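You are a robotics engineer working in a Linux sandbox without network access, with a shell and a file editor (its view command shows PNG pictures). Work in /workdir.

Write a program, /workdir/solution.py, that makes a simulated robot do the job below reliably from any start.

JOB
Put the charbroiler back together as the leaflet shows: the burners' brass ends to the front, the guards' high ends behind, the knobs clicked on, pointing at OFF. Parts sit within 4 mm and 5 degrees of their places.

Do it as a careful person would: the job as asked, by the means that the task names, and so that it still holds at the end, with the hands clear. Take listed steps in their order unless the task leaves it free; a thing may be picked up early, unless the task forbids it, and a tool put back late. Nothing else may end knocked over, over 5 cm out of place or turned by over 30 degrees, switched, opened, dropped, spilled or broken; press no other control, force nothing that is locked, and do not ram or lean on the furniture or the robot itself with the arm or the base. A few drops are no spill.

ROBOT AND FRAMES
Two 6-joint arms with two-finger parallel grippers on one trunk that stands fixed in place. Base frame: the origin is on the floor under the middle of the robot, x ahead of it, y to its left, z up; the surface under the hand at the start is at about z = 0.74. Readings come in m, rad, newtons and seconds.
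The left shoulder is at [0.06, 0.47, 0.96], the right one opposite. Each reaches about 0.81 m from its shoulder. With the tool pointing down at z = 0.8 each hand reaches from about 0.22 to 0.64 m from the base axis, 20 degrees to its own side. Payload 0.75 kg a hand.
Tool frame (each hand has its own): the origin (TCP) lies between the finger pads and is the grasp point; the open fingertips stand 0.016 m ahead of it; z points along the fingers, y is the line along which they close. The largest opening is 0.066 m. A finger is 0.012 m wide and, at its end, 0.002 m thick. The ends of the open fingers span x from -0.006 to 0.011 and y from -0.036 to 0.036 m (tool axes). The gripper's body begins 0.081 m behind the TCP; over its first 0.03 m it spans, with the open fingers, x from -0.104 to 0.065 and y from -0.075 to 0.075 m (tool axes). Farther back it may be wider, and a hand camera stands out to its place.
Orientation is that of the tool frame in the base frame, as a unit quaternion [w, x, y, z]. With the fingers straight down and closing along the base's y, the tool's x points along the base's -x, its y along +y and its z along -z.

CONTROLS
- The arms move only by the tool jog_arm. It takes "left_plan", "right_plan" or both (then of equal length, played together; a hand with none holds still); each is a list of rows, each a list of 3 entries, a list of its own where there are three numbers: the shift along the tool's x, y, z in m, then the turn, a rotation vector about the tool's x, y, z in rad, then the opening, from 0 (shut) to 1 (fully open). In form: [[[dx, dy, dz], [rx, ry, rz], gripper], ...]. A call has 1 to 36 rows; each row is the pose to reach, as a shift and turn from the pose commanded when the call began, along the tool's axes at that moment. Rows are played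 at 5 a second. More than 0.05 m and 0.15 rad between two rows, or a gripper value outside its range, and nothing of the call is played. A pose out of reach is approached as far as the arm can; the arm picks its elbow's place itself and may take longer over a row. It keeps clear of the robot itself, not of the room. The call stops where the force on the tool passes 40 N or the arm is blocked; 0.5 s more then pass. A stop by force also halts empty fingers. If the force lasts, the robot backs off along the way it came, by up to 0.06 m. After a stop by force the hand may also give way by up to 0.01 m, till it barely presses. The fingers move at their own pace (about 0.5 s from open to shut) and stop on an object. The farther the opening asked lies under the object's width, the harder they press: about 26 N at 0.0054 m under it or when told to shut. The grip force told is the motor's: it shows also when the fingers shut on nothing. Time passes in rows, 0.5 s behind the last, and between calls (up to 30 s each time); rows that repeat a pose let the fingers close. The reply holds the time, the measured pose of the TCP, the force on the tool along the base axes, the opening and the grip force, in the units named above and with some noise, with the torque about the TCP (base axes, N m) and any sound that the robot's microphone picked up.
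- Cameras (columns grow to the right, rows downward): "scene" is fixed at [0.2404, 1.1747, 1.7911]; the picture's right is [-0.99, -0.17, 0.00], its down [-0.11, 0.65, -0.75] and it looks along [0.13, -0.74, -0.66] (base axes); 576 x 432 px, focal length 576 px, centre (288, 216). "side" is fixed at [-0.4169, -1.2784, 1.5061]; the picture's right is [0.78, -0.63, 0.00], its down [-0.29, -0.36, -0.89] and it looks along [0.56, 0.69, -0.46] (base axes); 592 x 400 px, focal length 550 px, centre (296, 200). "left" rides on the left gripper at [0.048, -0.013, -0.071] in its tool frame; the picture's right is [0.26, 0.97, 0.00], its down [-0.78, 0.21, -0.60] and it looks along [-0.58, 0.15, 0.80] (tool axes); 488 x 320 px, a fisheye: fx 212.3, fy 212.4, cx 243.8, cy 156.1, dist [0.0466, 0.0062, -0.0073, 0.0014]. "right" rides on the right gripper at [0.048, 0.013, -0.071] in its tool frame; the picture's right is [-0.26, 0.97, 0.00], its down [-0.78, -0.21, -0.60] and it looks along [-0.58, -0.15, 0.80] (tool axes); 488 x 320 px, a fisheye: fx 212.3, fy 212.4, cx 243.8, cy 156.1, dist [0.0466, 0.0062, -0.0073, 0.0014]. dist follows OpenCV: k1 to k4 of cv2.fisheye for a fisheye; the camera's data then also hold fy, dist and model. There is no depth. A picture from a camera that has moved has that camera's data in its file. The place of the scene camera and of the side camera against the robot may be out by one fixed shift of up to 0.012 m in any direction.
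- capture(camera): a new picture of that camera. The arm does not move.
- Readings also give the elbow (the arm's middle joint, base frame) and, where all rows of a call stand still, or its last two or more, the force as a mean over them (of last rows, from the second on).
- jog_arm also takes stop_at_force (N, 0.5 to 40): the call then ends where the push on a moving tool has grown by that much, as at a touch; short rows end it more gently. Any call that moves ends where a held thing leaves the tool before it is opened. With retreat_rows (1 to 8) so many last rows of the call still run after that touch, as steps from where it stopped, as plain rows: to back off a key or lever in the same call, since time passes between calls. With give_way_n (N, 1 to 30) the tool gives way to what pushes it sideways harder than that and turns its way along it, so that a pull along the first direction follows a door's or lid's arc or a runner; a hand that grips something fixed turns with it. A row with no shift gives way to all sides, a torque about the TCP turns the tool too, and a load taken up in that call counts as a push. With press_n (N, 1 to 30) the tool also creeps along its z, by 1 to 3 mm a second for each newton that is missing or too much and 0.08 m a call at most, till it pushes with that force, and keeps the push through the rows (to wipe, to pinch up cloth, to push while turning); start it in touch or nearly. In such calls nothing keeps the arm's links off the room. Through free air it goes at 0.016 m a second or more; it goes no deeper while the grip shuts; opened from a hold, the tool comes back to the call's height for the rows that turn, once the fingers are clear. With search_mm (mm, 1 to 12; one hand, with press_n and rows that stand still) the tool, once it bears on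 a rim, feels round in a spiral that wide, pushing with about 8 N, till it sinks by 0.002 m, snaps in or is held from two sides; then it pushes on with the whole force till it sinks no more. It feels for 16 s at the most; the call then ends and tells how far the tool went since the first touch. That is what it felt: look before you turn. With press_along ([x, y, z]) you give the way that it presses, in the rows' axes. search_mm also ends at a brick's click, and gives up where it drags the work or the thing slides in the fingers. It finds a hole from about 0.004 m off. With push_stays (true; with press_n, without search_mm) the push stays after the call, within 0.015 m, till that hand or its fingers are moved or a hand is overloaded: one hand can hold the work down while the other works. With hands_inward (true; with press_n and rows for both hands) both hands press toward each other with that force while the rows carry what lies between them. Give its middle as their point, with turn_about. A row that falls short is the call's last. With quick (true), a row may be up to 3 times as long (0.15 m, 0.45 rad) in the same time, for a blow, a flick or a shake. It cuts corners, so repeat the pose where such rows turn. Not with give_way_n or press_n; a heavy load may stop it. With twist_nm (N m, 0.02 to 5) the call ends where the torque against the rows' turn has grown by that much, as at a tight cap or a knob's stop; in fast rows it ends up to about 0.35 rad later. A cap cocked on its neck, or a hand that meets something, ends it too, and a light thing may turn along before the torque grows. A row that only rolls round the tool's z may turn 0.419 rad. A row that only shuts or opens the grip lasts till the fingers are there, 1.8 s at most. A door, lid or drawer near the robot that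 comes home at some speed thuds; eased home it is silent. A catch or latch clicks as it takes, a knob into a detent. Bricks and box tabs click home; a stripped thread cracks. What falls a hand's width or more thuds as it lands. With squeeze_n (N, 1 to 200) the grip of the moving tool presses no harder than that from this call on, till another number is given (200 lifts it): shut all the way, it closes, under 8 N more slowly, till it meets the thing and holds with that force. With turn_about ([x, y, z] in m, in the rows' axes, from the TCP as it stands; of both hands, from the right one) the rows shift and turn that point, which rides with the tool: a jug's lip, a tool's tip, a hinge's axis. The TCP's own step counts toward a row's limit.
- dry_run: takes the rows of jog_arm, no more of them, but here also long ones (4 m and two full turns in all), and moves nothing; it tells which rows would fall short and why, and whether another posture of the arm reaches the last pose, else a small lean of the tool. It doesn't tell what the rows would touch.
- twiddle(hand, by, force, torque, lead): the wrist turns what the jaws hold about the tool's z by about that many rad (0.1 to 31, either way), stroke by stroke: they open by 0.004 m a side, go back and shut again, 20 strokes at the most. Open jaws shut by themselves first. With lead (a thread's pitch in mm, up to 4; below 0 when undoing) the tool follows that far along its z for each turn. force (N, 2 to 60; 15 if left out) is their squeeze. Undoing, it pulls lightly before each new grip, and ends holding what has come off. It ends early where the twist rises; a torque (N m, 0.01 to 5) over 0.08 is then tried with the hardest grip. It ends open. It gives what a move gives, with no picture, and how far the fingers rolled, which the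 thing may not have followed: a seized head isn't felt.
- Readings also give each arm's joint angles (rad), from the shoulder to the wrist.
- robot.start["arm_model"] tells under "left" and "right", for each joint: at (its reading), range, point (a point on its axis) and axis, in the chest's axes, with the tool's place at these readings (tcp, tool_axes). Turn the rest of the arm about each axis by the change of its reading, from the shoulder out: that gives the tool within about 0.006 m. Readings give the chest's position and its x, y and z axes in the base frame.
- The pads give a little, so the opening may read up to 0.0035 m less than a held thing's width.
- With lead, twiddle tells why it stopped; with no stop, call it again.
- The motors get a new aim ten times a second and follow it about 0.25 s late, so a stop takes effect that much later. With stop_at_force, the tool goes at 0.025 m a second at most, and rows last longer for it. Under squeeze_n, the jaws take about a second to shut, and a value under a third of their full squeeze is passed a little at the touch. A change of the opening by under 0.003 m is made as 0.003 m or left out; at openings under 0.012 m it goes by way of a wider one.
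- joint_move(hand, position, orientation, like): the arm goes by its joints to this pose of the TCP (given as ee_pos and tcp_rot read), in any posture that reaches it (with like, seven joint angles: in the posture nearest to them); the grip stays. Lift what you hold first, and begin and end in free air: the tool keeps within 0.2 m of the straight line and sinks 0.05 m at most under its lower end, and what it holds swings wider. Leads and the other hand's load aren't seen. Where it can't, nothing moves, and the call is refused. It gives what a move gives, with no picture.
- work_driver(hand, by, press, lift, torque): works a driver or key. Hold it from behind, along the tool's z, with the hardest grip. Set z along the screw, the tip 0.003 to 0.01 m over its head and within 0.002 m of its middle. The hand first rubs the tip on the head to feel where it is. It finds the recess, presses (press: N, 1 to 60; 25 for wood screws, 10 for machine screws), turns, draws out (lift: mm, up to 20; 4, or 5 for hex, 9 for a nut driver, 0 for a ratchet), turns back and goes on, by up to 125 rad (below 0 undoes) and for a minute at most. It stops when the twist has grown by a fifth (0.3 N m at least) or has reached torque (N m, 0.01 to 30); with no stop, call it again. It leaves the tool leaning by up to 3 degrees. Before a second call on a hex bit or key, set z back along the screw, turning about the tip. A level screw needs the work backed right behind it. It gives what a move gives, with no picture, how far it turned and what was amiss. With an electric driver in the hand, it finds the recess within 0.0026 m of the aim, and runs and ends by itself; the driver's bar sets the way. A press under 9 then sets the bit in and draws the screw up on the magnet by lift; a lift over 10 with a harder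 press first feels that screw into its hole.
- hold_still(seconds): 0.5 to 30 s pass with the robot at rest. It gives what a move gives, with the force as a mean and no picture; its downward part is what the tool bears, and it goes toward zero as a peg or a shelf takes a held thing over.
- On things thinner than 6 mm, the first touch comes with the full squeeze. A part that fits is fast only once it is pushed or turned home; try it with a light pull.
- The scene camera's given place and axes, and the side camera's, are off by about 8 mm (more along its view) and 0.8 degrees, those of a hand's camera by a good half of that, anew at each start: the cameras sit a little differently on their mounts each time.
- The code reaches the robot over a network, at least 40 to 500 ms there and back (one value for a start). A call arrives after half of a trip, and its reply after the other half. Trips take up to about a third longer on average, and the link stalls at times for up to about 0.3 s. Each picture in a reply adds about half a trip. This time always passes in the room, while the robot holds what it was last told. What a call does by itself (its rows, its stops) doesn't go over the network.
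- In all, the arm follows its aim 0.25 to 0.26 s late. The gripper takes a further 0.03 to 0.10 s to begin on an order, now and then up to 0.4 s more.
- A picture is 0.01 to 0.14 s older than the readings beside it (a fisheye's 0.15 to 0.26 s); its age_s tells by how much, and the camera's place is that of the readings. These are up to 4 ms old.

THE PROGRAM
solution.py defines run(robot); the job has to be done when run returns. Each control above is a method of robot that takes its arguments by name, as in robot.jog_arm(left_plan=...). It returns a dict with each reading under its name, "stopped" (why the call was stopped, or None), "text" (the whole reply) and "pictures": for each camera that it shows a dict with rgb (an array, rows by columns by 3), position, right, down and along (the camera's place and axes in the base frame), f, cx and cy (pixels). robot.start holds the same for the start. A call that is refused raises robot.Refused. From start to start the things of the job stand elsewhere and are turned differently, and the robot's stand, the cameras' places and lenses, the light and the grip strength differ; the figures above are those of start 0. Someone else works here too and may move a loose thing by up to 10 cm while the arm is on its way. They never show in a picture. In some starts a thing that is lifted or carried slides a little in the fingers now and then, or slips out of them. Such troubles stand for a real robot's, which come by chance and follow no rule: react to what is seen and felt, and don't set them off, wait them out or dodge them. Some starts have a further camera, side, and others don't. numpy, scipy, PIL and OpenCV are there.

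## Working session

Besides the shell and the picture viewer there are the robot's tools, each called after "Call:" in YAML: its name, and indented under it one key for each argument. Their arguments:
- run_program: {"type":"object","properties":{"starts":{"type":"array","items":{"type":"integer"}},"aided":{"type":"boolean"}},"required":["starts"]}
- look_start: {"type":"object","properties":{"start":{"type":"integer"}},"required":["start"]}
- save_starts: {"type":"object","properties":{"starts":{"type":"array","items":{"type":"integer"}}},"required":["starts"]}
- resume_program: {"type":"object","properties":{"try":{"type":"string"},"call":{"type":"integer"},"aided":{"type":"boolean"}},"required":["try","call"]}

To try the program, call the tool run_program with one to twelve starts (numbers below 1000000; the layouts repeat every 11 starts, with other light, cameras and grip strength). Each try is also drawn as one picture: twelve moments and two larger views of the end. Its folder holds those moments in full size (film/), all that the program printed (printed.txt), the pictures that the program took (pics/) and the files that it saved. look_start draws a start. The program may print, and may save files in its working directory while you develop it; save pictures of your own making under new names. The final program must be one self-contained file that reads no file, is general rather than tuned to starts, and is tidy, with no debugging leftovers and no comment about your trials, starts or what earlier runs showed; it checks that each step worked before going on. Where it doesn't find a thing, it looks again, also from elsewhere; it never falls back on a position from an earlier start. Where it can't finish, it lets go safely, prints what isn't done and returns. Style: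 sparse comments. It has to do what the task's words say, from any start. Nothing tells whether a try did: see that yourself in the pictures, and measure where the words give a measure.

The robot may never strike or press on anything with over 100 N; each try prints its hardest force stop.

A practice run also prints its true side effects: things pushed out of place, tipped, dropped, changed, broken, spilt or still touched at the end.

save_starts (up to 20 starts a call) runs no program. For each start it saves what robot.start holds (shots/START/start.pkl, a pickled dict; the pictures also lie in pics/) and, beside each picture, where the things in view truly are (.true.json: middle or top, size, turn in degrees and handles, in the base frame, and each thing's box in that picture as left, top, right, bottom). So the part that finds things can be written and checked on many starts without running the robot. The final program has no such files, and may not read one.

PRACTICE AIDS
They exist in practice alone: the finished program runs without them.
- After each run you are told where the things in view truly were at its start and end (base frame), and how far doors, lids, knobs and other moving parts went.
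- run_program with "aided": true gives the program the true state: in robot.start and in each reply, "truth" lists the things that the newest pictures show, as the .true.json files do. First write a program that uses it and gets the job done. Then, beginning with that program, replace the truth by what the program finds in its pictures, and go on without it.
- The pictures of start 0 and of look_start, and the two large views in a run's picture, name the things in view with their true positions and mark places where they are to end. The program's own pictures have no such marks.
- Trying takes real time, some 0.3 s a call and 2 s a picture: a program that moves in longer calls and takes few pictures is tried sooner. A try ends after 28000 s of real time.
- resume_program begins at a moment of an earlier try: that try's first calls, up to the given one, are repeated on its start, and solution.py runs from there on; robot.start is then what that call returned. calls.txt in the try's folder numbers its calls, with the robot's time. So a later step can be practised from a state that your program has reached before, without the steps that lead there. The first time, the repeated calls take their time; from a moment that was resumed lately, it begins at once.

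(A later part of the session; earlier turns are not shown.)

```bash
cd /workdir && cat src/g_plan.py src/h_job.py
```

```text
# ---------------------------------------------------------------- planning

def way_out(tool):
    """The steepest way that keeps the fingers on their own sides of a part."""
    return unit(UP - tool[:3, 1] * tool[2, 1])


def strain(q):
    """How awkward postures are: stretched out, or near a joint's limit."""
    near = np.maximum(1 - np.minimum(q - LOWEST, HIGHEST - q) / (0.3, 0.2, 0.5, 0.3, 0.45, 0.3), 0)
    return np.where(allowed(q, -0.06), 2 * (near ** 2).sum(-1), np.inf)


def rolled(angle, height):
    return frame(height * UP) @ frame(R=rx(angle)) @ frame(-height * UP)


class Stance:
    """One way to have a part at a spot: by which arm and grasp, how wide the fingers open there
    and how far above it the hand moves freely."""

    def __init__(self, spot, pose, arm, grasp, width):
        self.spot, self.pose, self.arm, self.grasp, self.width = spot, pose, arm, grasp, width
        self.opening = self.hover = None

    def rate(self, bench, part):
        """Works out opening and hover, and tells how risky the stance is."""
        arm, tool, seated = self.arm, self.pose @ self.grasp, self.spot.seat is not None
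        postures = arm.joints(np.array([shifted(tool, h * MM * way_out(tool)) for h in (0, 12, 30)]))
        if not allowed(postures).all():
            return np.inf
        margin = 0.5 * MM
        for gap in np.array([2.5, 3.5, 5] if part.kind is GRATE else [2.5, 3.5, 5, 7]) * MM:
            opening, room = min(self.width + 2 * gap, FULL_OPENING), gap
            for k, q in enumerate(postures):
                room = min(room, bench.room(arm, q, opening, part, reach=room) + (2.5 * MM if k == 0 else 0))
                if room <= margin:
                    break
            if room <= margin:
                break
            margin, self.opening = room, opening
        if self.opening is None:
            return np.inf
        raised = self.pose[2, 3] - self.spot.pose[2, 3]
        for hover in (part.kind.guide + 8 * MM - raised if seated else 50 * MM) + np.arange(7) * 12 * MM:
            q = arm.joints(shifted(tool, hover * UP))
            if allowed(q) and bench.room(arm, q, self.opening, part, inv(self.grasp), 7 * MM) > 6 * MM:
                self.hover = hover
                return (max(4 * MM - margin, 0) / (2 * MM)) ** 2
        return np.inf


class Spot:
    """A place where a part may rest, with the cost of each way to lie there, arm and grasp."""

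    def __init__(self, arms, pose, ways, grasps, widths, seat=None):
        self.arms, self.pose, self.grasps, self.widths, self.seat = arms, pose, grasps, widths, seat
        self.poses = np.array([pose @ T for T, _ in ways])
        tools = self.poses[:, None] @ grasps
        self.cost = np.stack([strain(arm.joints(tools)) for arm in arms], 1)
        self.cost += np.array([cost for _, cost in ways])[:, None, None]
        self.least = self.cost.min(0)
        self.stances = {}

    def keep_off_walls(self, body):
        """Rules out at once the stances that put the hand's rail into a side of the firebox."""
        tools = inv(body) @ self.poses[:, None] @ self.grasps
        x, y, z = np.moveaxis(tools[..., :3, :] @ np.c_[RAIL_POINTS, np.ones(len(RAIL_POINTS))].T, -2, 0) / MM
        inside = (np.abs(x) < 135) & (np.abs(y) > INNER - 2) & (z < WALL_TOP + 2)
        self.cost += np.where(inside.any(-1), np.inf, 0)[:, None]
        self.least = self.cost.min(0)

    def stance(self, bench, part, arm, grasp):
        """The best stance for an arm and grasp, or None if checking it has changed its cost."""
        key = self.cost[:, arm, grasp].argmin(), arm, grasp
        if key not in self.stances:
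            self.stances[key] = Stance(self, self.poses[key[0]], self.arms[arm], self.grasps[grasp], self.widths[grasp])
            risk = self.stances[key].rate(bench, part)
            if risk:
                self.cost[key] += risk
                self.least[arm, grasp] = self.cost[:, arm, grasp].min()
                return None
        return self.stances[key]


class Plan:
    """The cheapest way to bring a part to one of the given seats, directly or by way of the ledge."""
    LIMIT, RELAY = 25, 2.5

    def __init__(self, bench, part, seats):
        self.bench, self.part = bench, part
        kind, arms = part.kind, bench.arms
        holder = next((arm for arm in arms if arm.part is part), None)
        grasps, widths, costs = kind.grasps, kind.widths, kind.grasp_costs
        if holder:
            grasps, widths = np.array([inv(holder.held), *grasps]), np.r_[holder.width, widths]
            costs = np.r_[0, costs]
        spot = lambda pose, ways, seat=None: Spot(arms, pose, ways, grasps, widths, seat)
        touch = carry(kind.grasps[len(kind.grasps) // 2], FINGERTIP)[2] + 4 * MM
        start = spot(part.pose, [(rolled(t, touch), (t / (7 * DEG)) ** 2) for t in kind.tilts])
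        if holder:
            start.least[:] = np.inf
            start.least[arms.index(holder), 0] = 0
        ends = [spot(bench.body @ kind.seats[k], self.ways_in(), k) for k in seats]
        for end in ends:
            end.keep_off_walls(bench.body)
        relays = [spot(pose, [(np.eye(4), self.RELAY / 2 + cost)]) for pose, cost in self.shelves()]
        routes = [(start, end) for end in ends] + [(start, relay, end) for relay in relays for end in ends]
        self.cost, self.steps = np.inf, []
        queue = [(0, k) for k in range(len(routes))]
        while queue:
            spots = routes[queue[0][1]]
            legs = [a.least + b.least + costs for a, b in zip(spots, spots[1:])]
            cost = sum(leg.min() for leg in legs)
            if cost > self.LIMIT:
                heapq.heappop(queue)
            elif cost > queue[0][0]:
                heapq.heapreplace(queue, (cost, queue[0][1]))
            else:
                choices = [np.unravel_index(leg.argmin(), leg.shape) for leg in legs]
                wanted = [(s, c) for k, c in enumerate(choices) for s in spots[k:k + 2]][bool(holder):]
                if all(s.stance(bench, part, *c) for s, c in wanted[::-1]):
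                    self.cost, self.steps = cost, [s.stance(bench, part, *c) for s, c in wanted]
                    break

    def ways_in(self):
        kind, ways = self.part.kind, []
        for turn, (roll, shift, height) in itertools.product(kind.turns, kind.askew):
            T = frame((0, shift, 0), rx(roll)) @ turn
            cost = (roll / (9 * DEG)) ** 2 + (height / (10 * MM)) ** 2
            ways.append((shifted(T, (height - carry(T, kind.shape.corners)[:, 2].min()) * UP), cost))
        return ways

    def shelves(self):
        kind = self.part.kind
        places = both_ways((50,) if kind is KNOB else (0, 35, 70))
        for y, yaw in itertools.product(places, range(0, 360, 90) if kind is KNOB else (90, 270)):
            pose = self.bench.body @ flat(kind.shelf, y * MM, yaw * DEG, LEDGE * MM)
            if self.bench.gap(carry(pose, kind.points) + 4 * MM * UP, self.part, 4 * MM) > 2 * MM:
                yield pose, (y / 70) ** 2 / 2


class Rake:
    """A way to draw a part that lies too far off or too near, with the fingertips set behind an edge of it.
    Open fingers keep it straight; shut ones reach farther. It goes lengthwise first if a corner is in the way."""
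    OPEN = [(56 * MM, 0, offset) for offset in (0, -15, 15)]
    SHUT = [(0, yaw, offset) for offset in (0, -40, 40, -80, 80) for yaw in (0, -20, 20)]

    def __init__(self, bench, part):
        self.bench, self.part, self.known = bench, part, {}
        self.arm = min(bench.arms, key=lambda arm: norm(arm.shoulder - part.pose[:3, 3]))
        self.points = part.points() + 2 * MM * UP
        self.spare = min(bench.gap(self.points, part, 8 * MM), 8 * MM) - MM
        for length in sorted(both_ways((0, 3, 6, 9, 12, 15)), key=abs):
            way = [part.pose[:3, 0] * 0.01 * k * np.sign(length) for k in range(abs(length) + 1)]
            self.lengthwise = length != 0
            if all(map(self.free, way)) and self.across(way[-1]):
                if not length or self.choose(way, self.side, self.OPEN + self.SHUT):
                    return
        self.tools = []

    def free(self, shift):
        return self.bench.gap(self.points + shift, self.part, 8 * MM) > self.spare

    def awkward(self, shift):
        place = self.part.pose[:3, 3] + shift
        return max(norm((place - self.arm.shoulder)[:2]) - 0.55, 0) + max(0.31 - place[0], 0)

    def across(self, start):
        ways = []
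        for side, slant in itertools.product(SIDES, both_ways((0, 15, 30))):
            step, way = self.part.pose[:3, :3] @ rz(slant * DEG) @ (0, side * 0.01, 0), [start]
            while self.awkward(way[-1] + step) < self.awkward(way[-1]) and self.free(way[-1] + step):
                way.append(way[-1] + step)
            if self.awkward(way[-1]) < min(0.06, self.awkward(0) - 0.01):
                ways.append((self.awkward(way[-1]) + abs(slant) / 3000, side, way))
        ways.sort(key=lambda w: w[0])
        return (any(self.choose(way, side, self.OPEN) for _, side, way in ways)
                or any(self.choose(way[:6], side, self.SHUT) for _, side, way in ways))

    def choose(self, way, side, styles):
        places = [shifted(self.part.pose, step) for step in way[:-1:3] + way[-1:]]
        for opening, yaw, offset in styles:
            hooks = [frame((offset * MM, 0, 0)) @ self.hooks(side, opening, yaw + turn) for turn in (90, 270)]
            self.tools = min((self.follow(places, poses, opening) for poses in hooks), key=lambda f: f[0])[1]
            if self.tools:
                self.shift, self.side, self.opening = way[-1], side, opening
                return True
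        return False

    def hooks(self, side, opening, yaw):
        """Tool poses on the part, one for each lean."""
        if (side, opening, yaw) not in self.known:
            kind, poses = self.part.kind, []
            fingers = np.vstack(fingers_at(opening, FINGER_EDGES[FINGER_EDGES[:, 2] > -0.02]))
            for lean in range(-48, 49, 4):
                R = rz(yaw * DEG) @ ry(lean * DEG) @ DOWN
                y = -14 * side if kind is RADIANT else np.clip(10 * R[1, 2], -5, 5)
                depths = (frame(np.array([0, y, z]) * MM - R @ FINGERTIP, R) for z in range(11, 60))
                poses.append(next(T for T in depths if kind.shape.distance(carry(T, fingers)).min() > -MM))
            self.known[side, opening, yaw] = np.array(poses)
        return self.known[side, opening, yaw]

    def follow(self, places, hooks, opening):
        total, tools = 0, []
        for place in places:
            postures = self.arm.joints(place @ hooks)
            costs = strain(postures) + 3 * (1 + hooks[:, 2, 2])
            clear = (k for k in np.argsort(costs) if costs[k] < np.inf
                     and self.bench.room(self.arm, postures[k], opening, self.part, reach=5 * MM) > 4 * MM)
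            k = next(clear, None)
            if k is None:
                return np.inf, []
            total, tools = total + costs[k], tools + [place @ hooks[k]]
        return total, tools


def find_route(bench, arm, goal, margin=20 * MM):
    """Joint angles that take the hand and its load to the goal, up and over what is in the way."""
    room = lambda q, reach: bench.room(arm, q, arm.opening, arm.part, arm.held, reach)
    ends = [(arm.tool(q)[:3, 3], min(room(q, margin), margin) - 1.5 * MM) for q in (arm.q, goal)]

    def free(a, b):
        length, done = arm.stride(a, b), 0
        while done < length:
            q = a + (b - a) * done / length
            place = arm.tool(q)[:3, 3]
            need = min(margin, *(least + 0.12 * max(norm(place - p) - 0.04, 0) for p, least in ends))
            spare = room(q, need + 25 * MM) - need
            if spare < 0:
                return False
            done += max(spare, 6 * MM)
        return True

    def ladder(q):
        rungs, tool = [q], arm.tool(q)
        for height in np.arange(1, 9) * 30 * MM:
            raised = shifted(tool, height * UP)
            wrist = raised[:3, 3] - HAND * raised[:3, 2] - arm.shoulder
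            rung = arm.joints(shifted(raised, -unit(wrist) * max(norm(wrist) - 0.585, 0)))
            if not allowed(rung, 0.1) or np.abs(rung - rungs[-1]).max() > 1 or not free(rungs[-1], rung):
                break
            rungs.append(rung)
        return rungs

    if free(arm.q, goal):
        return [goal]
    out, back = ladder(arm.q), ladder(goal)
    for hub_heights in ([None], (1.0, 1.05, 1.1)):
        for i, j in sorted(itertools.product(range(len(out)), range(len(back))), key=lambda k: k[0] + k[1]):
            for height in hub_heights:
                via = [out[i], back[j]]
                if height:
                    hub = (out[i] + back[j]) / 2
                    tool = arm.tool(hub)
                    aside = unit((tool[:3, 3] - arm.shoulder) * (1, 1, 0)) * 0.45
                    via.insert(1, arm.joints(frame(arm.shoulder + aside + (height - arm.shoulder[2]) * UP, tool[:3, :3])))
                if allowed(np.array(via), 0.1).all() and all(free(a, b) for a, b in zip(via, via[1:])):
                    return out[1:i] + via[i == 0:] + back[:j][::-1]
    raise Halted(f'the {arm.hand} arm has no clear way')


# ---------------------------------------------------------------- the job

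# Hand poses as x, y (to the hand's own side), z, yaw and forward lean.
PARK = (0.26, 0.50, 1.08, 0, 0)
SURVEY = ((0.33, 0.14, 1.06, -50, 0), (0.44, 0.10, 1.08, 0, 10), (0.30, 0.20, 1.06, -20, -10),
          (0.36, 0.36, 1.08, -95, 5), (0.56, 0.34, 1.08, 0, 15), (0.42, 0.38, 1.08, 0, 0),
          (0.28, 0.40, 1.08, 0, -15), (0.30, 0.62, 1.08, 0, -5), (0.48, 0.62, 1.08, 0, 10), (0.60, 0.46, 1.08, 0, 15))


def posture(arm, x, y, z, yaw, lean):
    return arm.joints(frame((x, y * arm.side, z), rz(yaw * arm.side * DEG) @ ry(-lean * DEG) @ DOWN))


def ends_of(kind, pose):
    return carry(pose, np.array([kind.shape.low, kind.shape.high]) * (1, 0, 0))


def misfit(kind, pose, wanted):
    """How far the two ends of a part lie from where they are wanted, in the axes of that place."""
    return (ends_of(kind, pose) - ends_of(kind, wanted)) @ rz(yaw_of(wanted))


class Job:
    def __init__(self, robot):
        self.bench = Bench(robot)

    def go(self, arm, q):
        for other in self.bench.arms:
            if other is not arm and norm(other.q - posture(other, *PARK)) > 0.3:
                self.travel(other, posture(other, *PARK))
        self.travel(arm, q)

    def travel(self, arm, q):
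        arm.anchor()
        arm.move(find_route(self.bench, arm, q), rest=2)

    def survey(self):
        bench, views = self.bench, []
        for arm in bench.arms:
            arm.anchor()
            arm.move([posture(arm, *PARK)])
        guesses = bench.guess_body()
        bench.body = guesses[0]
        for arm in bench.arms:
            shots = []
            for place in SURVEY:
                arm.move([posture(arm, *place)], rest=2)
                shots.append((arm.q, bench.capture(arm.hand)))
            arm.move([posture(arm, *PARK)])
            bench.find_mount(arm, [pic for _, pic in shots[:4]])
            for _, pic in shots:
                bench.hide_fingers(pic, arm)
            if not bench.adopt(arm, shots):
                raise Halted('the charbroiler was not found')
            views += bench.views_of(arm, shots)
        bench.search_table(views)
        bench.set_bounds()

    def take(self, part, stance):
        bench, arm, kind = self.bench, stance.arm, part.kind
        held = inv(stance.grasp)
        relative = inv(part.pose) @ stance.pose @ stance.grasp
        planned = part.pose
        arm.set_fingers(stance.opening)
        self.go(arm, arm.joints(shifted(part.pose @ relative, stance.hover * UP)))
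        if not bench.measure(part, arm, bench.look(arm), spread((10, 10, 1), (0.5, 0.5, 20 if kind is KNOB else 4))):
            raise Halted(f'a {kind.name} is not where it was seen')
        if np.abs(misfit(kind, part.pose, planned)).max() > 8 * MM:
            return False
        above = kind.shape.high[2] - carry(relative, FINGERTIP)[2] + 9 * MM
        goal = lambda height: shifted(part.pose @ relative, height * way_out(part.pose @ relative))
        arm.creep(goal(above), rest=2)
        bench.measure(part, arm, bench.look(arm), spread((2, 2, 1), (0.5, 0.5, 6 if kind is KNOB else 1)))
        arm.creep(goal(above - 6 * MM))
        arm.creep(goal(0), free=False)
        arm.set_fingers(0)
        if abs(arm.opening - stance.width + 2 * MM) > 4 * MM:
            arm.set_fingers(stance.opening)
            arm.creep(goal(stance.hover))
            return False
        arm.part, arm.held, arm.width = part, held, stance.width
        part.seat = None
        arm.play.unsettle([0, 12, 12, 3, 6, 0])
        arm.creep(goal(12 * MM))
        arm.creep(shifted(goal(0), stance.hover * UP), rest=2)
        bench.look(arm)
        return True

    def rake(self, part, rake):
        bench, arm, planned = self.bench, rake.arm, part.pose
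        arm.set_fingers(rake.opening)
        self.go(arm, arm.joints(shifted(rake.tools[0], 45 * MM * UP)))
        if not bench.measure(part, arm, bench.look(arm), spread((10, 10, 1), (0.5, 0.5, 4))):
            raise Halted(f'a {part.kind.name} is not where it was seen')
        if np.abs(misfit(part.kind, part.pose, planned)).max() > 8 * MM:
            return
        tools = part.pose @ inv(planned) @ np.array(rake.tools)
        arm.creep(shifted(tools[0], 14 * MM * UP))
        tools[:, 2, 3] -= (12 if rake.lengthwise else 2) * MM
        arm.creep(tools[0], free=False)
        arm.move(arm.joints(tools[1:]), SLOW, free=False)
        part.pose = shifted(part.pose, rake.shift)
        arm.creep(shifted(tools[-1], 55 * MM * UP), rest=2)
        bench.measure(part, arm, bench.look(arm), spread((18, 12, 1), (0.5, 0.5, 10)))

    def line_up(self, arm, pose, tolerance):
        for _ in range(3):
            arm.creep(pose @ inv(arm.held), pose[:3, 3], upright=0.4, rest=2)
            self.bench.look(arm)
            if np.abs(misfit(arm.part.kind, arm.part.pose, pose) * (1, 1, 0.4)).max() < tolerance:
                break

    def put(self, stance):
        bench, arm = self.bench, stance.arm
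        part, kind = arm.part, arm.part.kind
        at = lambda height: shifted(stance.pose, height * UP)
        self.go(arm, arm.joints(at(stance.hover) @ inv(arm.held)))
        bench.look(arm)
        seat = stance.spot.seat
        entry = 8 * MM if seat is None else kind.guide + 4 * MM - (stance.pose[2, 3] - stance.spot.pose[2, 3])
        self.line_up(arm, at(entry), 2.5 * MM if seat is None else 0.9 * MM)
        for height in np.linspace(entry, 0, int(entry / (11 * MM)) + 2)[1:]:
            arm.creep(at(height) @ inv(arm.held), at(height)[:3, 3], free=False, rest=2)
            bench.look(arm)
        if kind is KNOB and seat is not None:
            arm.send([arm.command] * 8, press_n=15, press_along=(-arm.reading[2, :3]).tolist())
            bench.look(arm)
        arm.set_fingers(stance.opening)
        tool = arm.tool()
        arm.part = arm.held = None
        part.pose = min((stance.spot.pose @ turn for turn in kind.turns), key=lambda T: norm(T - stance.pose))
        part.seat, part.level = seat, False
        arm.play.unsettle([0, 12, 12, 3, 6, 0])
        arm.creep(shifted(tool, 25 * MM * way_out(tool)), free=False)
        arm.creep(shifted(tool, max(stance.hover, 40 * MM) * UP), rest=2)
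        return bench.measure(part, arm, bench.look(arm), spread((3, 3, 3), (3, 2, 2)))

    def free_seats(self, kind):
        free = [k for k in range(len(kind.seats)) if all(p.seat != k for p in self.bench.parts if p.kind is kind)]
        return [k for k in free if kind is not GRATE or k // 2 == free[0] // 2]

    def install(self, part):
        for _ in range(6):
            steps = Plan(self.bench, part, self.free_seats(part.kind)).steps
            if not steps:
                rake = Rake(self.bench, part) if part.kind in (GRATE, RADIANT) else None
                if not rake or not rake.tools:
                    return
                self.rake(part, rake)
                continue
            if any(arm.part for arm in self.bench.arms):
                self.put(steps[0])
            else:
                self.take(part, steps[0])
            if part.seat is not None:
                return

    def run(self):
        self.survey()
        for kind in KINDS:
            for part in sorted((p for p in self.bench.parts if p.kind is kind), key=lambda p: abs(p.pose[0, 3] - 0.4)):
                try:
                    self.install(part)
                except Halted as trouble:
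                    print(trouble)
                    for arm in self.bench.arms:
                        arm.part = arm.held = None


def run(robot):
    Job(robot).run()
```

```bash
cd /workdir && cat dev/dbg.py && cat src/c_vision.py && cat t3.py
```

```text
# ======== development hooks
import pickle, time, traceback
np.set_printoptions(precision=1, suppress=True, linewidth=200)
KNAME = {'tube burner': 'burner', 'flame radiant': 'radiant', 'cast iron grate': 'grate', 'splash guard': 'guard', 'grease trough': 'trough', 'gas knob': 'knob'}
class Spy:
    def __init__(s, robot): s.r, s.start, s.Refused, s.n, s.truth, s.last, s.t = robot, robot.start, robot.Refused, 0, robot.start.get('truth'), robot.start, 0
    def __getattr__(s, name):
        def call(**kw):
            s.n += 1
            r = getattr(s.r, name)(**kw)
            if name == 'capture': s.truth, s.raw = r.get('truth'), r['pictures'][kw['camera']]
            else:
                s.last, s.t = r, r.get('time_s', s.t)
                extra = [l for l in r['text'].split('\n') if any(w in l.lower() for w in ('sound', 'heard', 'click', 'thud', 'reach', 'short', 'left the', 'slid'))]
                if r.get('stopped') or extra or len(kw) > 1 and name == 'jog_arm': log('!!', name, r.get('stopped'), ' / '.join(l for l in r['text'].split('\n') if not l.startswith(('left_', 'right_', 'chest', 'time_s')))[:330])
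            return r
        return call
SPY = None; W = np.eye(4); DUMP = []; JOB = None
def log(*a): print('%4d' % SPY.n, *a, flush=True, file=OUT)
def true_poses():
    return [(KNAME[t['name']], flat(t['centre'][0], t['centre'][1], (t['yaw'] + (0 if t['name'] == 'grease trough' else 90)) * DEG, t['foot_top_z'][0]), t) for t in SPY.truth or [] if t['name'] in KNAME]
def versus(part):
    c = [(norm((inv(W) @ T)[:3, 3] - part.pose[:3, 3]), inv(W) @ T, t) for k, T, t in true_poses() if k == part.kind.name]
    if not c: return ''
    d, T, t = min(c, key=lambda x: x[0])
    if d > .06: return 'true: none near'
    T = min((T @ u for u in part.kind.turns), key=lambda U: norm(U - part.pose))
    mid = carry(part.pose, (part.kind.shape.low + part.kind.shape.high) / 2)
    e = (np.r_[T[:2, 3], t['centre'][2]] - mid) @ rz(yaw_of(part.pose))
    return 'true-mine %s yaw %.1f' % (e / MM, wrap(yaw_of(T) - yaw_of(part.pose)) / DEG)
def desc(s):
    G = s.grasp; rel = inv(s.spot.pose) @ s.pose
    return '%s p%.0f r%.0f o%.0f w%.0f t%.0f z%.0f op%.1f h%.0f' % (s.arm.hand[0], np.arcsin(G[2, 0]) / DEG, np.arcsin(G[2, 1]) / DEG, carry(G, FINGERTIP - (0, 0, .004))[0] / MM, s.width / MM, np.arcsin(rel[2, 1]) / DEG, rel[2, 3] / MM, (s.opening - s.width) / 2 / MM, s.hover / MM)
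def hook(cls, name):
    def deco(f):
        old = getattr(cls, name); setattr(cls, name, lambda *a, **k: f(old, *a, **k))
    return deco
def tw(T): d = untwist(T); return np.r_[d[:3] / MM, d[3:] / DEG]
FITS = []
@hook(Fit, '__init__')
def _(old, s, pic, shape, guess, cov, *a, **k):
    old(s, pic, shape, guess, cov, *a, **k); FITS.append((shape, s, guess)); del FITS[:-12]
@hook(Job, 'survey')
def _(old, job):
    global W
    old(job); b = job.bench
    log('survey', {k.name: b.missing(k) for k in KINDS if b.missing(k)}, 'body', b.body[:2, 3] / MM, '%.2f' % (yaw_of(b.body) / DEG), 'cpu %.0f' % time.process_time())
    tr = [(KNAME[t['name']], np.array(t['centre'][:2])) for t in SPY.start.get('truth') or [] if t['name'] in KNAME]
    if tr:
        pairs = [(p.pose[:2, 3], min((c for k, c in tr if k == p.kind.name), key=lambda c: norm(c - p.pose[:2, 3]), default=np.zeros(2))) for p in b.parts]
        A, B = map(np.array, zip(*[(a, c) for a, c in pairs if norm(a - c) < .03]))
        a, c = A - A.mean(0), B - B.mean(0); yaw = np.arctan2((a[:, 0] * c[:, 1] - a[:, 1] * c[:, 0]).sum(), (a * c).sum())
        W = frame(np.r_[B.mean(0) - rz(yaw)[:2, :2] @ A.mean(0), 0], rz(yaw))
        log('W', tw(W), 'rms %.1f' % (np.sqrt(((A @ W[:2, :2].T + W[:2, 3] - B) ** 2).mean()) / MM), 'true body', (W @ b.body)[:2, 3] / MM, '%.2f' % (yaw_of(W @ b.body) / DEG))
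TARGET = None
@hook(Bench, 'look')
def _(old, b, arm, *a, **k):
    before, held = arm.tool(), arm.held; del FITS[:]
    v = old(b, arm, *a, **k)
    f = [f for s, f, g in FITS if s is BODY]
    txt = 'look ' + ('body n%d s%.2f' % (f[-1].count, f[-1].support) if f else '') + ' dtool %s' % tw(inv(before) @ arm.tool())
    if arm.part:
        f = [f for s, f, g in FITS if s is arm.part.kind.shape]
        if f: txt += ' | load s%.2f d%s' % (f[-1].support, tw(inv(held) @ arm.held))
        if TARGET is not None: m = misfit(arm.part.kind, arm.part.pose, TARGET) / MM; txt += ' | x%.1f y%.1f,%.1f z%.1f,%.1f' % (m[:, 0].mean(), *m[:, 1], *m[:, 2])
        txt += ' ' + versus(arm.part)
    log(txt)
    DUMP.append(dict(n=SPY.n, raw=SPY.raw, hand=arm.hand, q=arm.q, camera=v.camera, cov=v.cov, mount=arm.mount, opening=arm.opening, held=arm.held, load=b.parts.index(arm.part) if arm.part else None, body=b.body, parts=[(p.kind.name, p.pose, p.seat) for p in b.parts], truth=SPY.truth, W=W))
    return v
@hook(Bench, 'measure')
def _(old, b, part, *a, **k):
    before = part.pose; del FITS[:]
    ok = old(b, part, *a, **k); f = max((f for s, f, g in FITS if s is part.kind.shape), key=lambda f: f.merit)
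    log('measure', part.kind.name, bool(ok), 'n%d s%.2f' % (f.count, f.support), 'd', tw(inv(before) @ part.pose), versus(part)); return ok
@hook(Plan, '__init__')
def _(old, P, b, part, *a, **k):
    t = time.process_time(); old(P, b, part, *a, **k)
    log('PLAN', part.kind.name, (part.pose[:3, 3] / MM).round(), 'cost %.1f %.1fs' % (P.cost, time.process_time() - t), 'seat', P.steps[-1].spot.seat if P.steps else None, ' | '.join(desc(s) for s in P.steps))
@hook(Job, 'put')
def _(old, job, stance, *a):
    global TARGET
    TARGET = stance.pose
    try: return old(job, stance, *a)
    finally: TARGET = None
@hook(Arm, 'set_fingers')
def _(old, arm, w):
    before = arm.tool(); old(arm, w)
    if w == 0 or arm.part: log('fingers %.1f -> %.1f' % (w / MM, arm.opening / MM), 'F%.0f' % SPY.last[arm.hand + '_gripper_force'], 'moved', tw(inv(before) @ arm.tool()))
@hook(Arm, 'creep')
def _(old, arm, goal, point=None, *a, **k):
    old(arm, goal, point, *a, **k)
    p = goal[:3, 3] if point is None else point
    if VERBOSE: log('  creep err', (carry(arm.tool() @ inv(goal), p) - p) / MM, untwist(arm.tool() @ inv(goal))[3:] / DEG)
MOVES = []
@hook(Arm, 'move')
def _(old, arm, path, pace=FAST, rest=0, free=True):
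    q0, c0, side = arm.q, unchain(arm.command), arm.play.side
    old(arm, path, pace, rest, free)
    MOVES.append(dict(n=SPY.n, t=SPY.t, hand=arm.hand, q0=q0, c0=c0, side0=side, side=arm.play.side, path=np.array(path), c=unchain(arm.command), q=arm.q, pace=pace, rest=rest, free=free, load=arm.part and arm.part.kind.name, held=arm.held, force=SPY.last[arm.hand + '_wrist_force']))
@hook(Rake, '__init__')
def _(old, r, b, part):
    old(r, b, part); log('RAKE', part.kind.name, (r.shift / MM, r.opening, r.lengthwise) if r.tools else None, [round(np.arccos(-T[2, 2]) / DEG) for T in r.tools])
VERBOSE = True
main = run
def run(robot):
    global SPY
    SPY = Spy(robot)
    global OUT
    OUT = open('log.txt', 'w')
    try: main(SPY)
    except Exception: print(traceback.format_exc()[-600:]); log(traceback.format_exc())
    log('END sim %.0f s cpu %.0f s' % (SPY.t, time.process_time()))
    pickle.dump(DUMP, open('dump.pkl', 'wb')); pickle.dump(MOVES, open('moves.pkl', 'wb'))


# ---------------------------------------------------------------- fitting models to pictures

class Picture:
    def __init__(self, data):
        self.rgb = data['rgb'].astype(np.float32)
        self.grey = self.rgb.mean(2)
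        self.focal = np.array([data['f'], data.get('fy', data['f'])])
        self.centre = np.array([data['cx'], data['cy']])
        self.dist = data['dist'] if data.get('model') == 'fisheye' else None
        axes = Rotation.from_matrix(np.array([data['right'], data['down'], data['along']]).T).as_matrix()
        self.pose = frame(data['position'], axes)
        self.free = np.zeros(self.grey.shape, np.uint8)
        self.free[2:-2, 2:-2] = 1
        if self.dist is not None:
            v, u = np.indices(self.grey.shape)
            self.free[np.hypot(u - self.centre[0], v - self.centre[1]) > 0.485 * self.grey.shape[1]] = 0
        fine = np.abs(self.grey - cv2.GaussianBlur(self.grey, (0, 0), 1.5))
        self.layers = None
        self.noise = 1.5 * np.median(fine[self.free > 0]) + 0.2

    def project(self, P):
        if self.dist is None:
            return P[..., :2] / np.maximum(P[..., 2:], 1e-3) * self.focal + self.centre
        r = np.maximum(np.hypot(P[..., 0], P[..., 1]), 1e-9)
        a = np.minimum(np.arctan2(r, P[..., 2]), 1.5)
        k, a2 = self.dist, a * a
        scale = a * (1 + a2 * (k[0] + a2 * (k[1] + a2 * (k[2] + a2 * k[3])))) / r
        return P[..., :2] * scale[..., None] * self.focal + self.centre

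    def tones(self):
        """Per pixel: log brightness, and how dark and how warm it is beside the pale table."""
        if self.layers is None:
            smooth = cv2.GaussianBlur(self.rgb, (0, 0), 0.7) + 4
            grey = smooth.mean(2)
            hue = (smooth[..., 0] - smooth[..., 2]) / grey
            seen = self.free > 0
            pale = np.percentile(grey[seen], 70)
            neutral = np.median(hue[seen & (grey > pale)])
            dark = np.clip((0.6 - grey / pale) / 0.25, 0, 1)
            warm = np.clip((hue - neutral - 0.08) / 0.15, 0, 1) * np.clip((grey / pale - 0.2) / 0.1, 0, 1)
            warm = np.maximum(warm, np.clip((grey - 240) / 12, 0, 1))
            self.layers = np.dstack([np.log(grey), dark * (1 - warm), warm]).astype(np.float32)
        return self.layers

    def hide(self, P, margin):
        """Takes what lies behind points (in the camera's frame) out of the picture."""
        outline = cv2.convexHull(np.clip(self.project(P), -2000, 2000).astype(np.int32))
        cv2.fillConvexPoly(self.free, outline, 0)
        cv2.polylines(self.free, [outline], True, 0, 2 * margin)

    def read(self, layer, uv):
        grid = uv.reshape(-1, uv.shape[-2], 2).astype(np.float32)
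        values = cv2.remap(layer, grid, None, cv2.INTER_LINEAR, borderMode=cv2.BORDER_REPLICATE)
        return values.reshape(uv.shape[:-1] + layer.shape[2:])

    def shows(self, uv):
        u, v = np.clip(np.rint(uv), 0, np.array(self.free.shape[::-1]) - 1).astype(int).reshape(-1, 2).T
        return self.free[v, u].reshape(uv.shape[:-1]) > 0


class Edges:
    """The edges of a shape that a picture should show at pose T (shape to camera)."""

    def __init__(self, pic, shape, T, others=(), backlit=False, spacing=3.0):
        self.pic, self.shape = pic, shape
        eye = inv(T)[:3, 3]
        uv = pic.project(carry(T, shape.P))
        sight = eye - shape.P
        one, two = (shape.n1 * sight).sum(1) > 0, (shape.n2 * sight).sum(1) > 0
        facing = np.select([shape.kind == shape.ROUND, shape.kind == shape.MARK], [one != two, two], one | two)
        i = np.flatnonzero(facing & pic.shows(uv))
        cells = np.c_[shape.edge[i], uv[i] // spacing].astype(np.int64) @ (1 << 24, 1 << 12, 1)
        i = i[np.sort(np.unique(cells, return_index=True)[1])]
        lifted = shape.P[i] + shape.out[i] * 0.4 * MM
        hidden, backed = shape.crossed(lifted, eye) if len(i) else (np.zeros(0, bool),) * 2
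        for other, pose in others:
            if len(i):
                into = inv(pose) @ T
                before, behind = other.crossed(carry(into, lifted), inv(pose)[:3, 3])
                hidden, backed = hidden | before, backed | behind
        rim = (one != two)[i] & ~backed & np.isin(shape.kind[i], (shape.CREASE, shape.ROUND))
        keep = ~hidden & (rim | (not shape.outline_only))
        self.index, self.rim = i[keep], rim[keep]
        i = self.index
        kind, tone = shape.kind[i], shape.tone[i]
        self.sign = np.where(kind == shape.MARK, np.where(tone == 'white', -1, 1), self.rim & (tone == 'iron') & backlit)
        self.outward = np.where((kind == shape.MARK)[:, None], shape.n1[i], shape.out[i])
        self.edge = np.unique(shape.edge[i], return_inverse=True)[1]
        self.place(T)

    def __len__(self):
        return len(self.index)

    def place(self, T):
        P, R = self.shape.P[self.index], T[:3, :3]
        X = carry(T, P)
        self.uv = self.pic.project(X)
        slope = (self.pic.project(X[:, None] + 1e-5 * R.T) - self.uv[:, None]) / 1e-5
        self.along = unit(np.einsum('nk,nkc->nc', self.shape.T[self.index], slope))
        across = self.along[:, ::-1] * (1, -1)
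        flip = np.einsum('nk,nkc,nc->n', self.outward, slope, across) < 0
        self.across = np.where(flip[:, None], -across, across)
        g = np.einsum('nkc,nc->nk', slope, self.across)
        self.J = np.c_[g, np.cross(P, g)]

    def evidence(self, reach, step):
        """Edge strength across each point, for offsets from -reach to reach pixels."""
        pad = int(round(3 / step))
        offsets = np.arange(-int(reach / step) - pad, int(reach / step) + pad + 1) * step
        line = self.uv[:, None] + self.across[:, None] * offsets[:, None]
        band = line[:, None] + self.along[:, None, None] * np.arange(-3, 3.1, 1.5)[:, None, None]
        values = self.pic.read(self.pic.rgb, band).mean(1)
        first = gaussian_filter1d(values, 0.8 / step, axis=1, order=1) / step
        second = gaussian_filter1d(values - values.mean(1, keepdims=True), 1.0 / step, axis=1, order=2) / step ** 2
        strength = np.sqrt((first ** 2 + 1.5 * second ** 2).mean(2))
        signed = np.maximum(first.mean(2) * self.sign[:, None], 0)
        level = gaussian_filter1d(values.mean(2), 2 / step, axis=1)
        floor = 0.35 * self.pic.noise + 0.008 * level
        strength = np.where(self.sign[:, None] != 0, signed, strength)
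        floor = np.where(self.sign[:, None] != 0, floor + 0.04 * level, floor)
        inner = slice(pad, -pad)
        return offsets[inner], strength[:, inner], floor[:, inner], self.pic.shows(line)[:, inner]

    def match(self, window):
        """Offset of the likeliest edge near each point, and how clear it is (0 to 1)."""
        d, s, floor, shown = self.evidence(2.5 * window + 0.5, 0.5)
        peak = (s[:, 1:-1] >= s[:, :-2]) & (s[:, 1:-1] > s[:, 2:]) & shown[:, 1:-1]
        clear = (s ** 2 / (s ** 2 + 4 * floor ** 2))[:, 1:-1] * peak
        k = (clear * np.sqrt(s[:, 1:-1]) * np.exp(-0.5 * (d[1:-1] / window) ** 2)).argmax(1)
        n = np.arange(len(k))
        a, b, c = s[n, k], s[n, k + 1], s[n, k + 2]
        return d[k + 1] + np.clip(0.25 * (c - a) / np.maximum(2 * b - a - c, 1e-6), -0.25, 0.25), clear[n, k]

    def weights(self, offset, clear, window):
        """Inverse variances; the points of one edge share its error."""
        w = clear / (1 + (offset / window) ** 2) ** 2
        bias = 0.25 ** 2 + (0.2 * MM * norm(self.J[:, :3], axis=1)) ** 2
        return w / (0.7 ** 2 + np.bincount(self.edge, clear)[self.edge] * bias / 2)

    def search(self, cov, rng, tries):
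        """Twists within the covariance that lay the edges best on those of the picture."""
        root = np.linalg.cholesky(cov + 1e-14 * np.eye(6))
        A = self.J @ root
        reach = int(np.clip(3 * np.percentile(norm(A, axis=1), 80), 5, 45))
        _, s, floor, shown = self.evidence(reach, 1.0)
        table = s ** 2 / (s ** 2 + 9 * floor ** 2) * np.clip(s / gaussian_filter1d(s + 1e-3, 2.5, axis=1), 0, 1.6)
        table = (table - gaussian_filter1d(table, 6, axis=1)) * shown
        weight = 1 / np.sqrt(1 + np.bincount(self.edge)[self.edge] / 8)
        table = np.pad(table * weight[:, None], ((0, 0), (1, 1))).astype(np.float32)
        pick = rng.permutation(len(A))[:400]
        A, table = A[pick].astype(np.float32), table[pick]
        rows = np.arange(len(A)) * table.shape[1]
        gain = 60 / weight[pick].sum()
        sharp = A.T @ A / len(A)
        z = (rng.standard_normal((tries, 6)) * 1.2).astype(np.float32)
        z[0] = 0
        for blur, keep in ((2.5, 60), (1.6, 40), (1.0, 20), (0.6, 10), (0.6, 10)):
            soft = gaussian_filter1d(table, blur, axis=1).ravel() * max(blur, 1)
            columns = np.clip(z @ A.T + (reach + 1.5), 0, 2 * reach + 2).astype(np.int32)
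            score = gain * soft[columns + rows].sum(1) - 0.5 * (z ** 2).sum(1)
            order = np.argsort(-score)
            best = []
            while len(order) and len(best) < keep:
                best.append(z[order[0]])
                gap = z[order] - best[-1]
                order = order[((gap @ sharp) * gap).sum(1) > (0.8 * blur) ** 2]
            best = np.array(best)
            jitter = np.linalg.cholesky(np.linalg.inv(sharp / (0.45 * blur) ** 2 + 2 * np.eye(6)))
            z = np.vstack([best] * 60)
            z[len(best):] += rng.standard_normal((len(z) - len(best), 6)) @ jitter.T
        return best @ root.T


class Fit:
    """Pose of a shape in the camera's frame, from a guess with a covariance in the shape's own axes."""

    def __init__(self, pic, shape, guess, cov, others=(), backlit=False, tries=3000, runs=2):
        self.pose, self.cov, self.info = guess, cov, np.zeros((6, 6))
        self.count = self.support = self.rim_support = 0
        self.surprise, self.merit = 0.0, -np.inf
        self.pull = np.zeros(6)
        edges = Edges(pic, shape, guess, others, backlit)
        if len(edges) < 12:
            return
        starts = edges.search(cov, np.random.default_rng(0), tries)[:runs] if tries else np.zeros((1, 6))
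        prior = np.linalg.inv(cov + 1e-14 * np.eye(6))
        for start in starts:
            T = guess @ twist(start)
            edges = Edges(pic, shape, T, others, backlit)
            if len(edges) < 12:
                continue
            for window in (2.0, 1.4, 1.0, 1.0):
                offset, clear = edges.match(window)
                away = untwist(inv(guess) @ T)
                step = np.zeros(6)
                for _ in range(4):
                    w = edges.weights(offset - edges.J @ step, clear, window)
                    info = edges.J.T @ (edges.J * w[:, None])
                    step = np.linalg.solve(info + prior, edges.J.T @ (w * offset) - prior @ away)
                T = T @ twist(step)
                left = offset - edges.J @ step
                edges.place(T)
            away = untwist(inv(guess) @ T)
            hit = clear * np.exp(-0.5 * (left / 0.8) ** 2)
            share = 1 / np.sqrt(1 + np.bincount(edges.edge)[edges.edge] / 8)
            support = hit @ share / share.sum()
            merit = 80 * support - 0.5 * away @ prior @ away
            if merit > self.merit:
                self.pose, self.info, self.cov = T, info, np.linalg.inv(info + prior)
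                self.count, self.support, self.merit = len(edges), support, merit
                self.rim_support = hit[edges.rim].mean() if edges.rim.any() else 0
                self.surprise, self.pull = away @ prior @ away, prior @ away
                self.edges, self.hit = edges, hit
exec(open('off.py').read())
import sys,os
K={k.name:k for k in KINDS}
def load(n):
    st,log=pickle.load(open(surveys()[n]+'/log.pkl','rb')); r=Fake(); r.start=st
    B=Bench(r); B.body,cal,parts=pickle.load(open('view/bench%d.pkl'%n,'rb'))
    for a,c in zip(B.arms,cal): a.mount,a.errors,a.cov=c
    B.parts=[Part(K[k],T) for k,T in parts]
    if n==11: B.parts.append(Part(GRATE,flat(.743,-.365,-70*DEG)))
    for s in SIDES: B.far[s]=max(p.points()[:,0].max() for p in B.parts if (p.pose[1,3]-B.body[1,3])*s>0)
    B.wide=max(.8,max(abs(p.points()[:,1]).max() for p in B.parts)+.02)
    return B
def desc(s):
    G=s.grasp; T=s.pose; rel=inv(s.spot.pose)@T
    return '%s p%.0f r%.0f o%.0f t%.0f y%.0f z%.0f op%.1f h%.0f'%(s.arm.hand[0],np.arcsin(G[2,0])/DEG,np.arcsin(G[2,1])/DEG,carry(G,FINGERTIP-(0,0,.004))[0]/MM,np.arcsin(rel[2,1])/DEG,rel[1,3]/MM,rel[2,3]/MM,(s.opening-s.width)/2/MM,s.hover/MM)
if __name__=='__main__':
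  for n in map(int,sys.argv[1:]):
    B=load(n); print('==',n,B.body[:2,3],B.far,B.wide)
    for kind in KINDS:
        if kind.name not in os.environ.get('K',kind.name):
            for k,p in enumerate([p for p in B.parts if p.kind is kind]): p.seat=k; p.pose=B.body@kind.seats[k]
        while True:
            todo=[p for p in B.parts if p.kind is kind and p.seat is None]
            if not todo: break
            free=[k for k in range(len(kind.seats)) if all(p.seat!=k for p in B.parts if p.kind is kind)]
            if kind is GRATE: free=[k for k in free if k//2==free[0]//2]
            t=time.time(); part=min(todo,key=lambda p:p.pose[0,3]); P=Plan(B,part,free)
            print(kind.name,'%.2f %.2f'%tuple(part.pose[:2,3]),'cost %.1f %.1fs'%(P.cost,time.time()-t),P.steps[-1].spot.seat if P.steps else None,' | '.join(desc(s) for s in P.steps[:1]+P.steps[-1:]),len(P.steps))
            part.seat=P.steps[-1].spot.seat if P.steps else free[0]; part.pose=B.body@kind.seats[part.seat]
```

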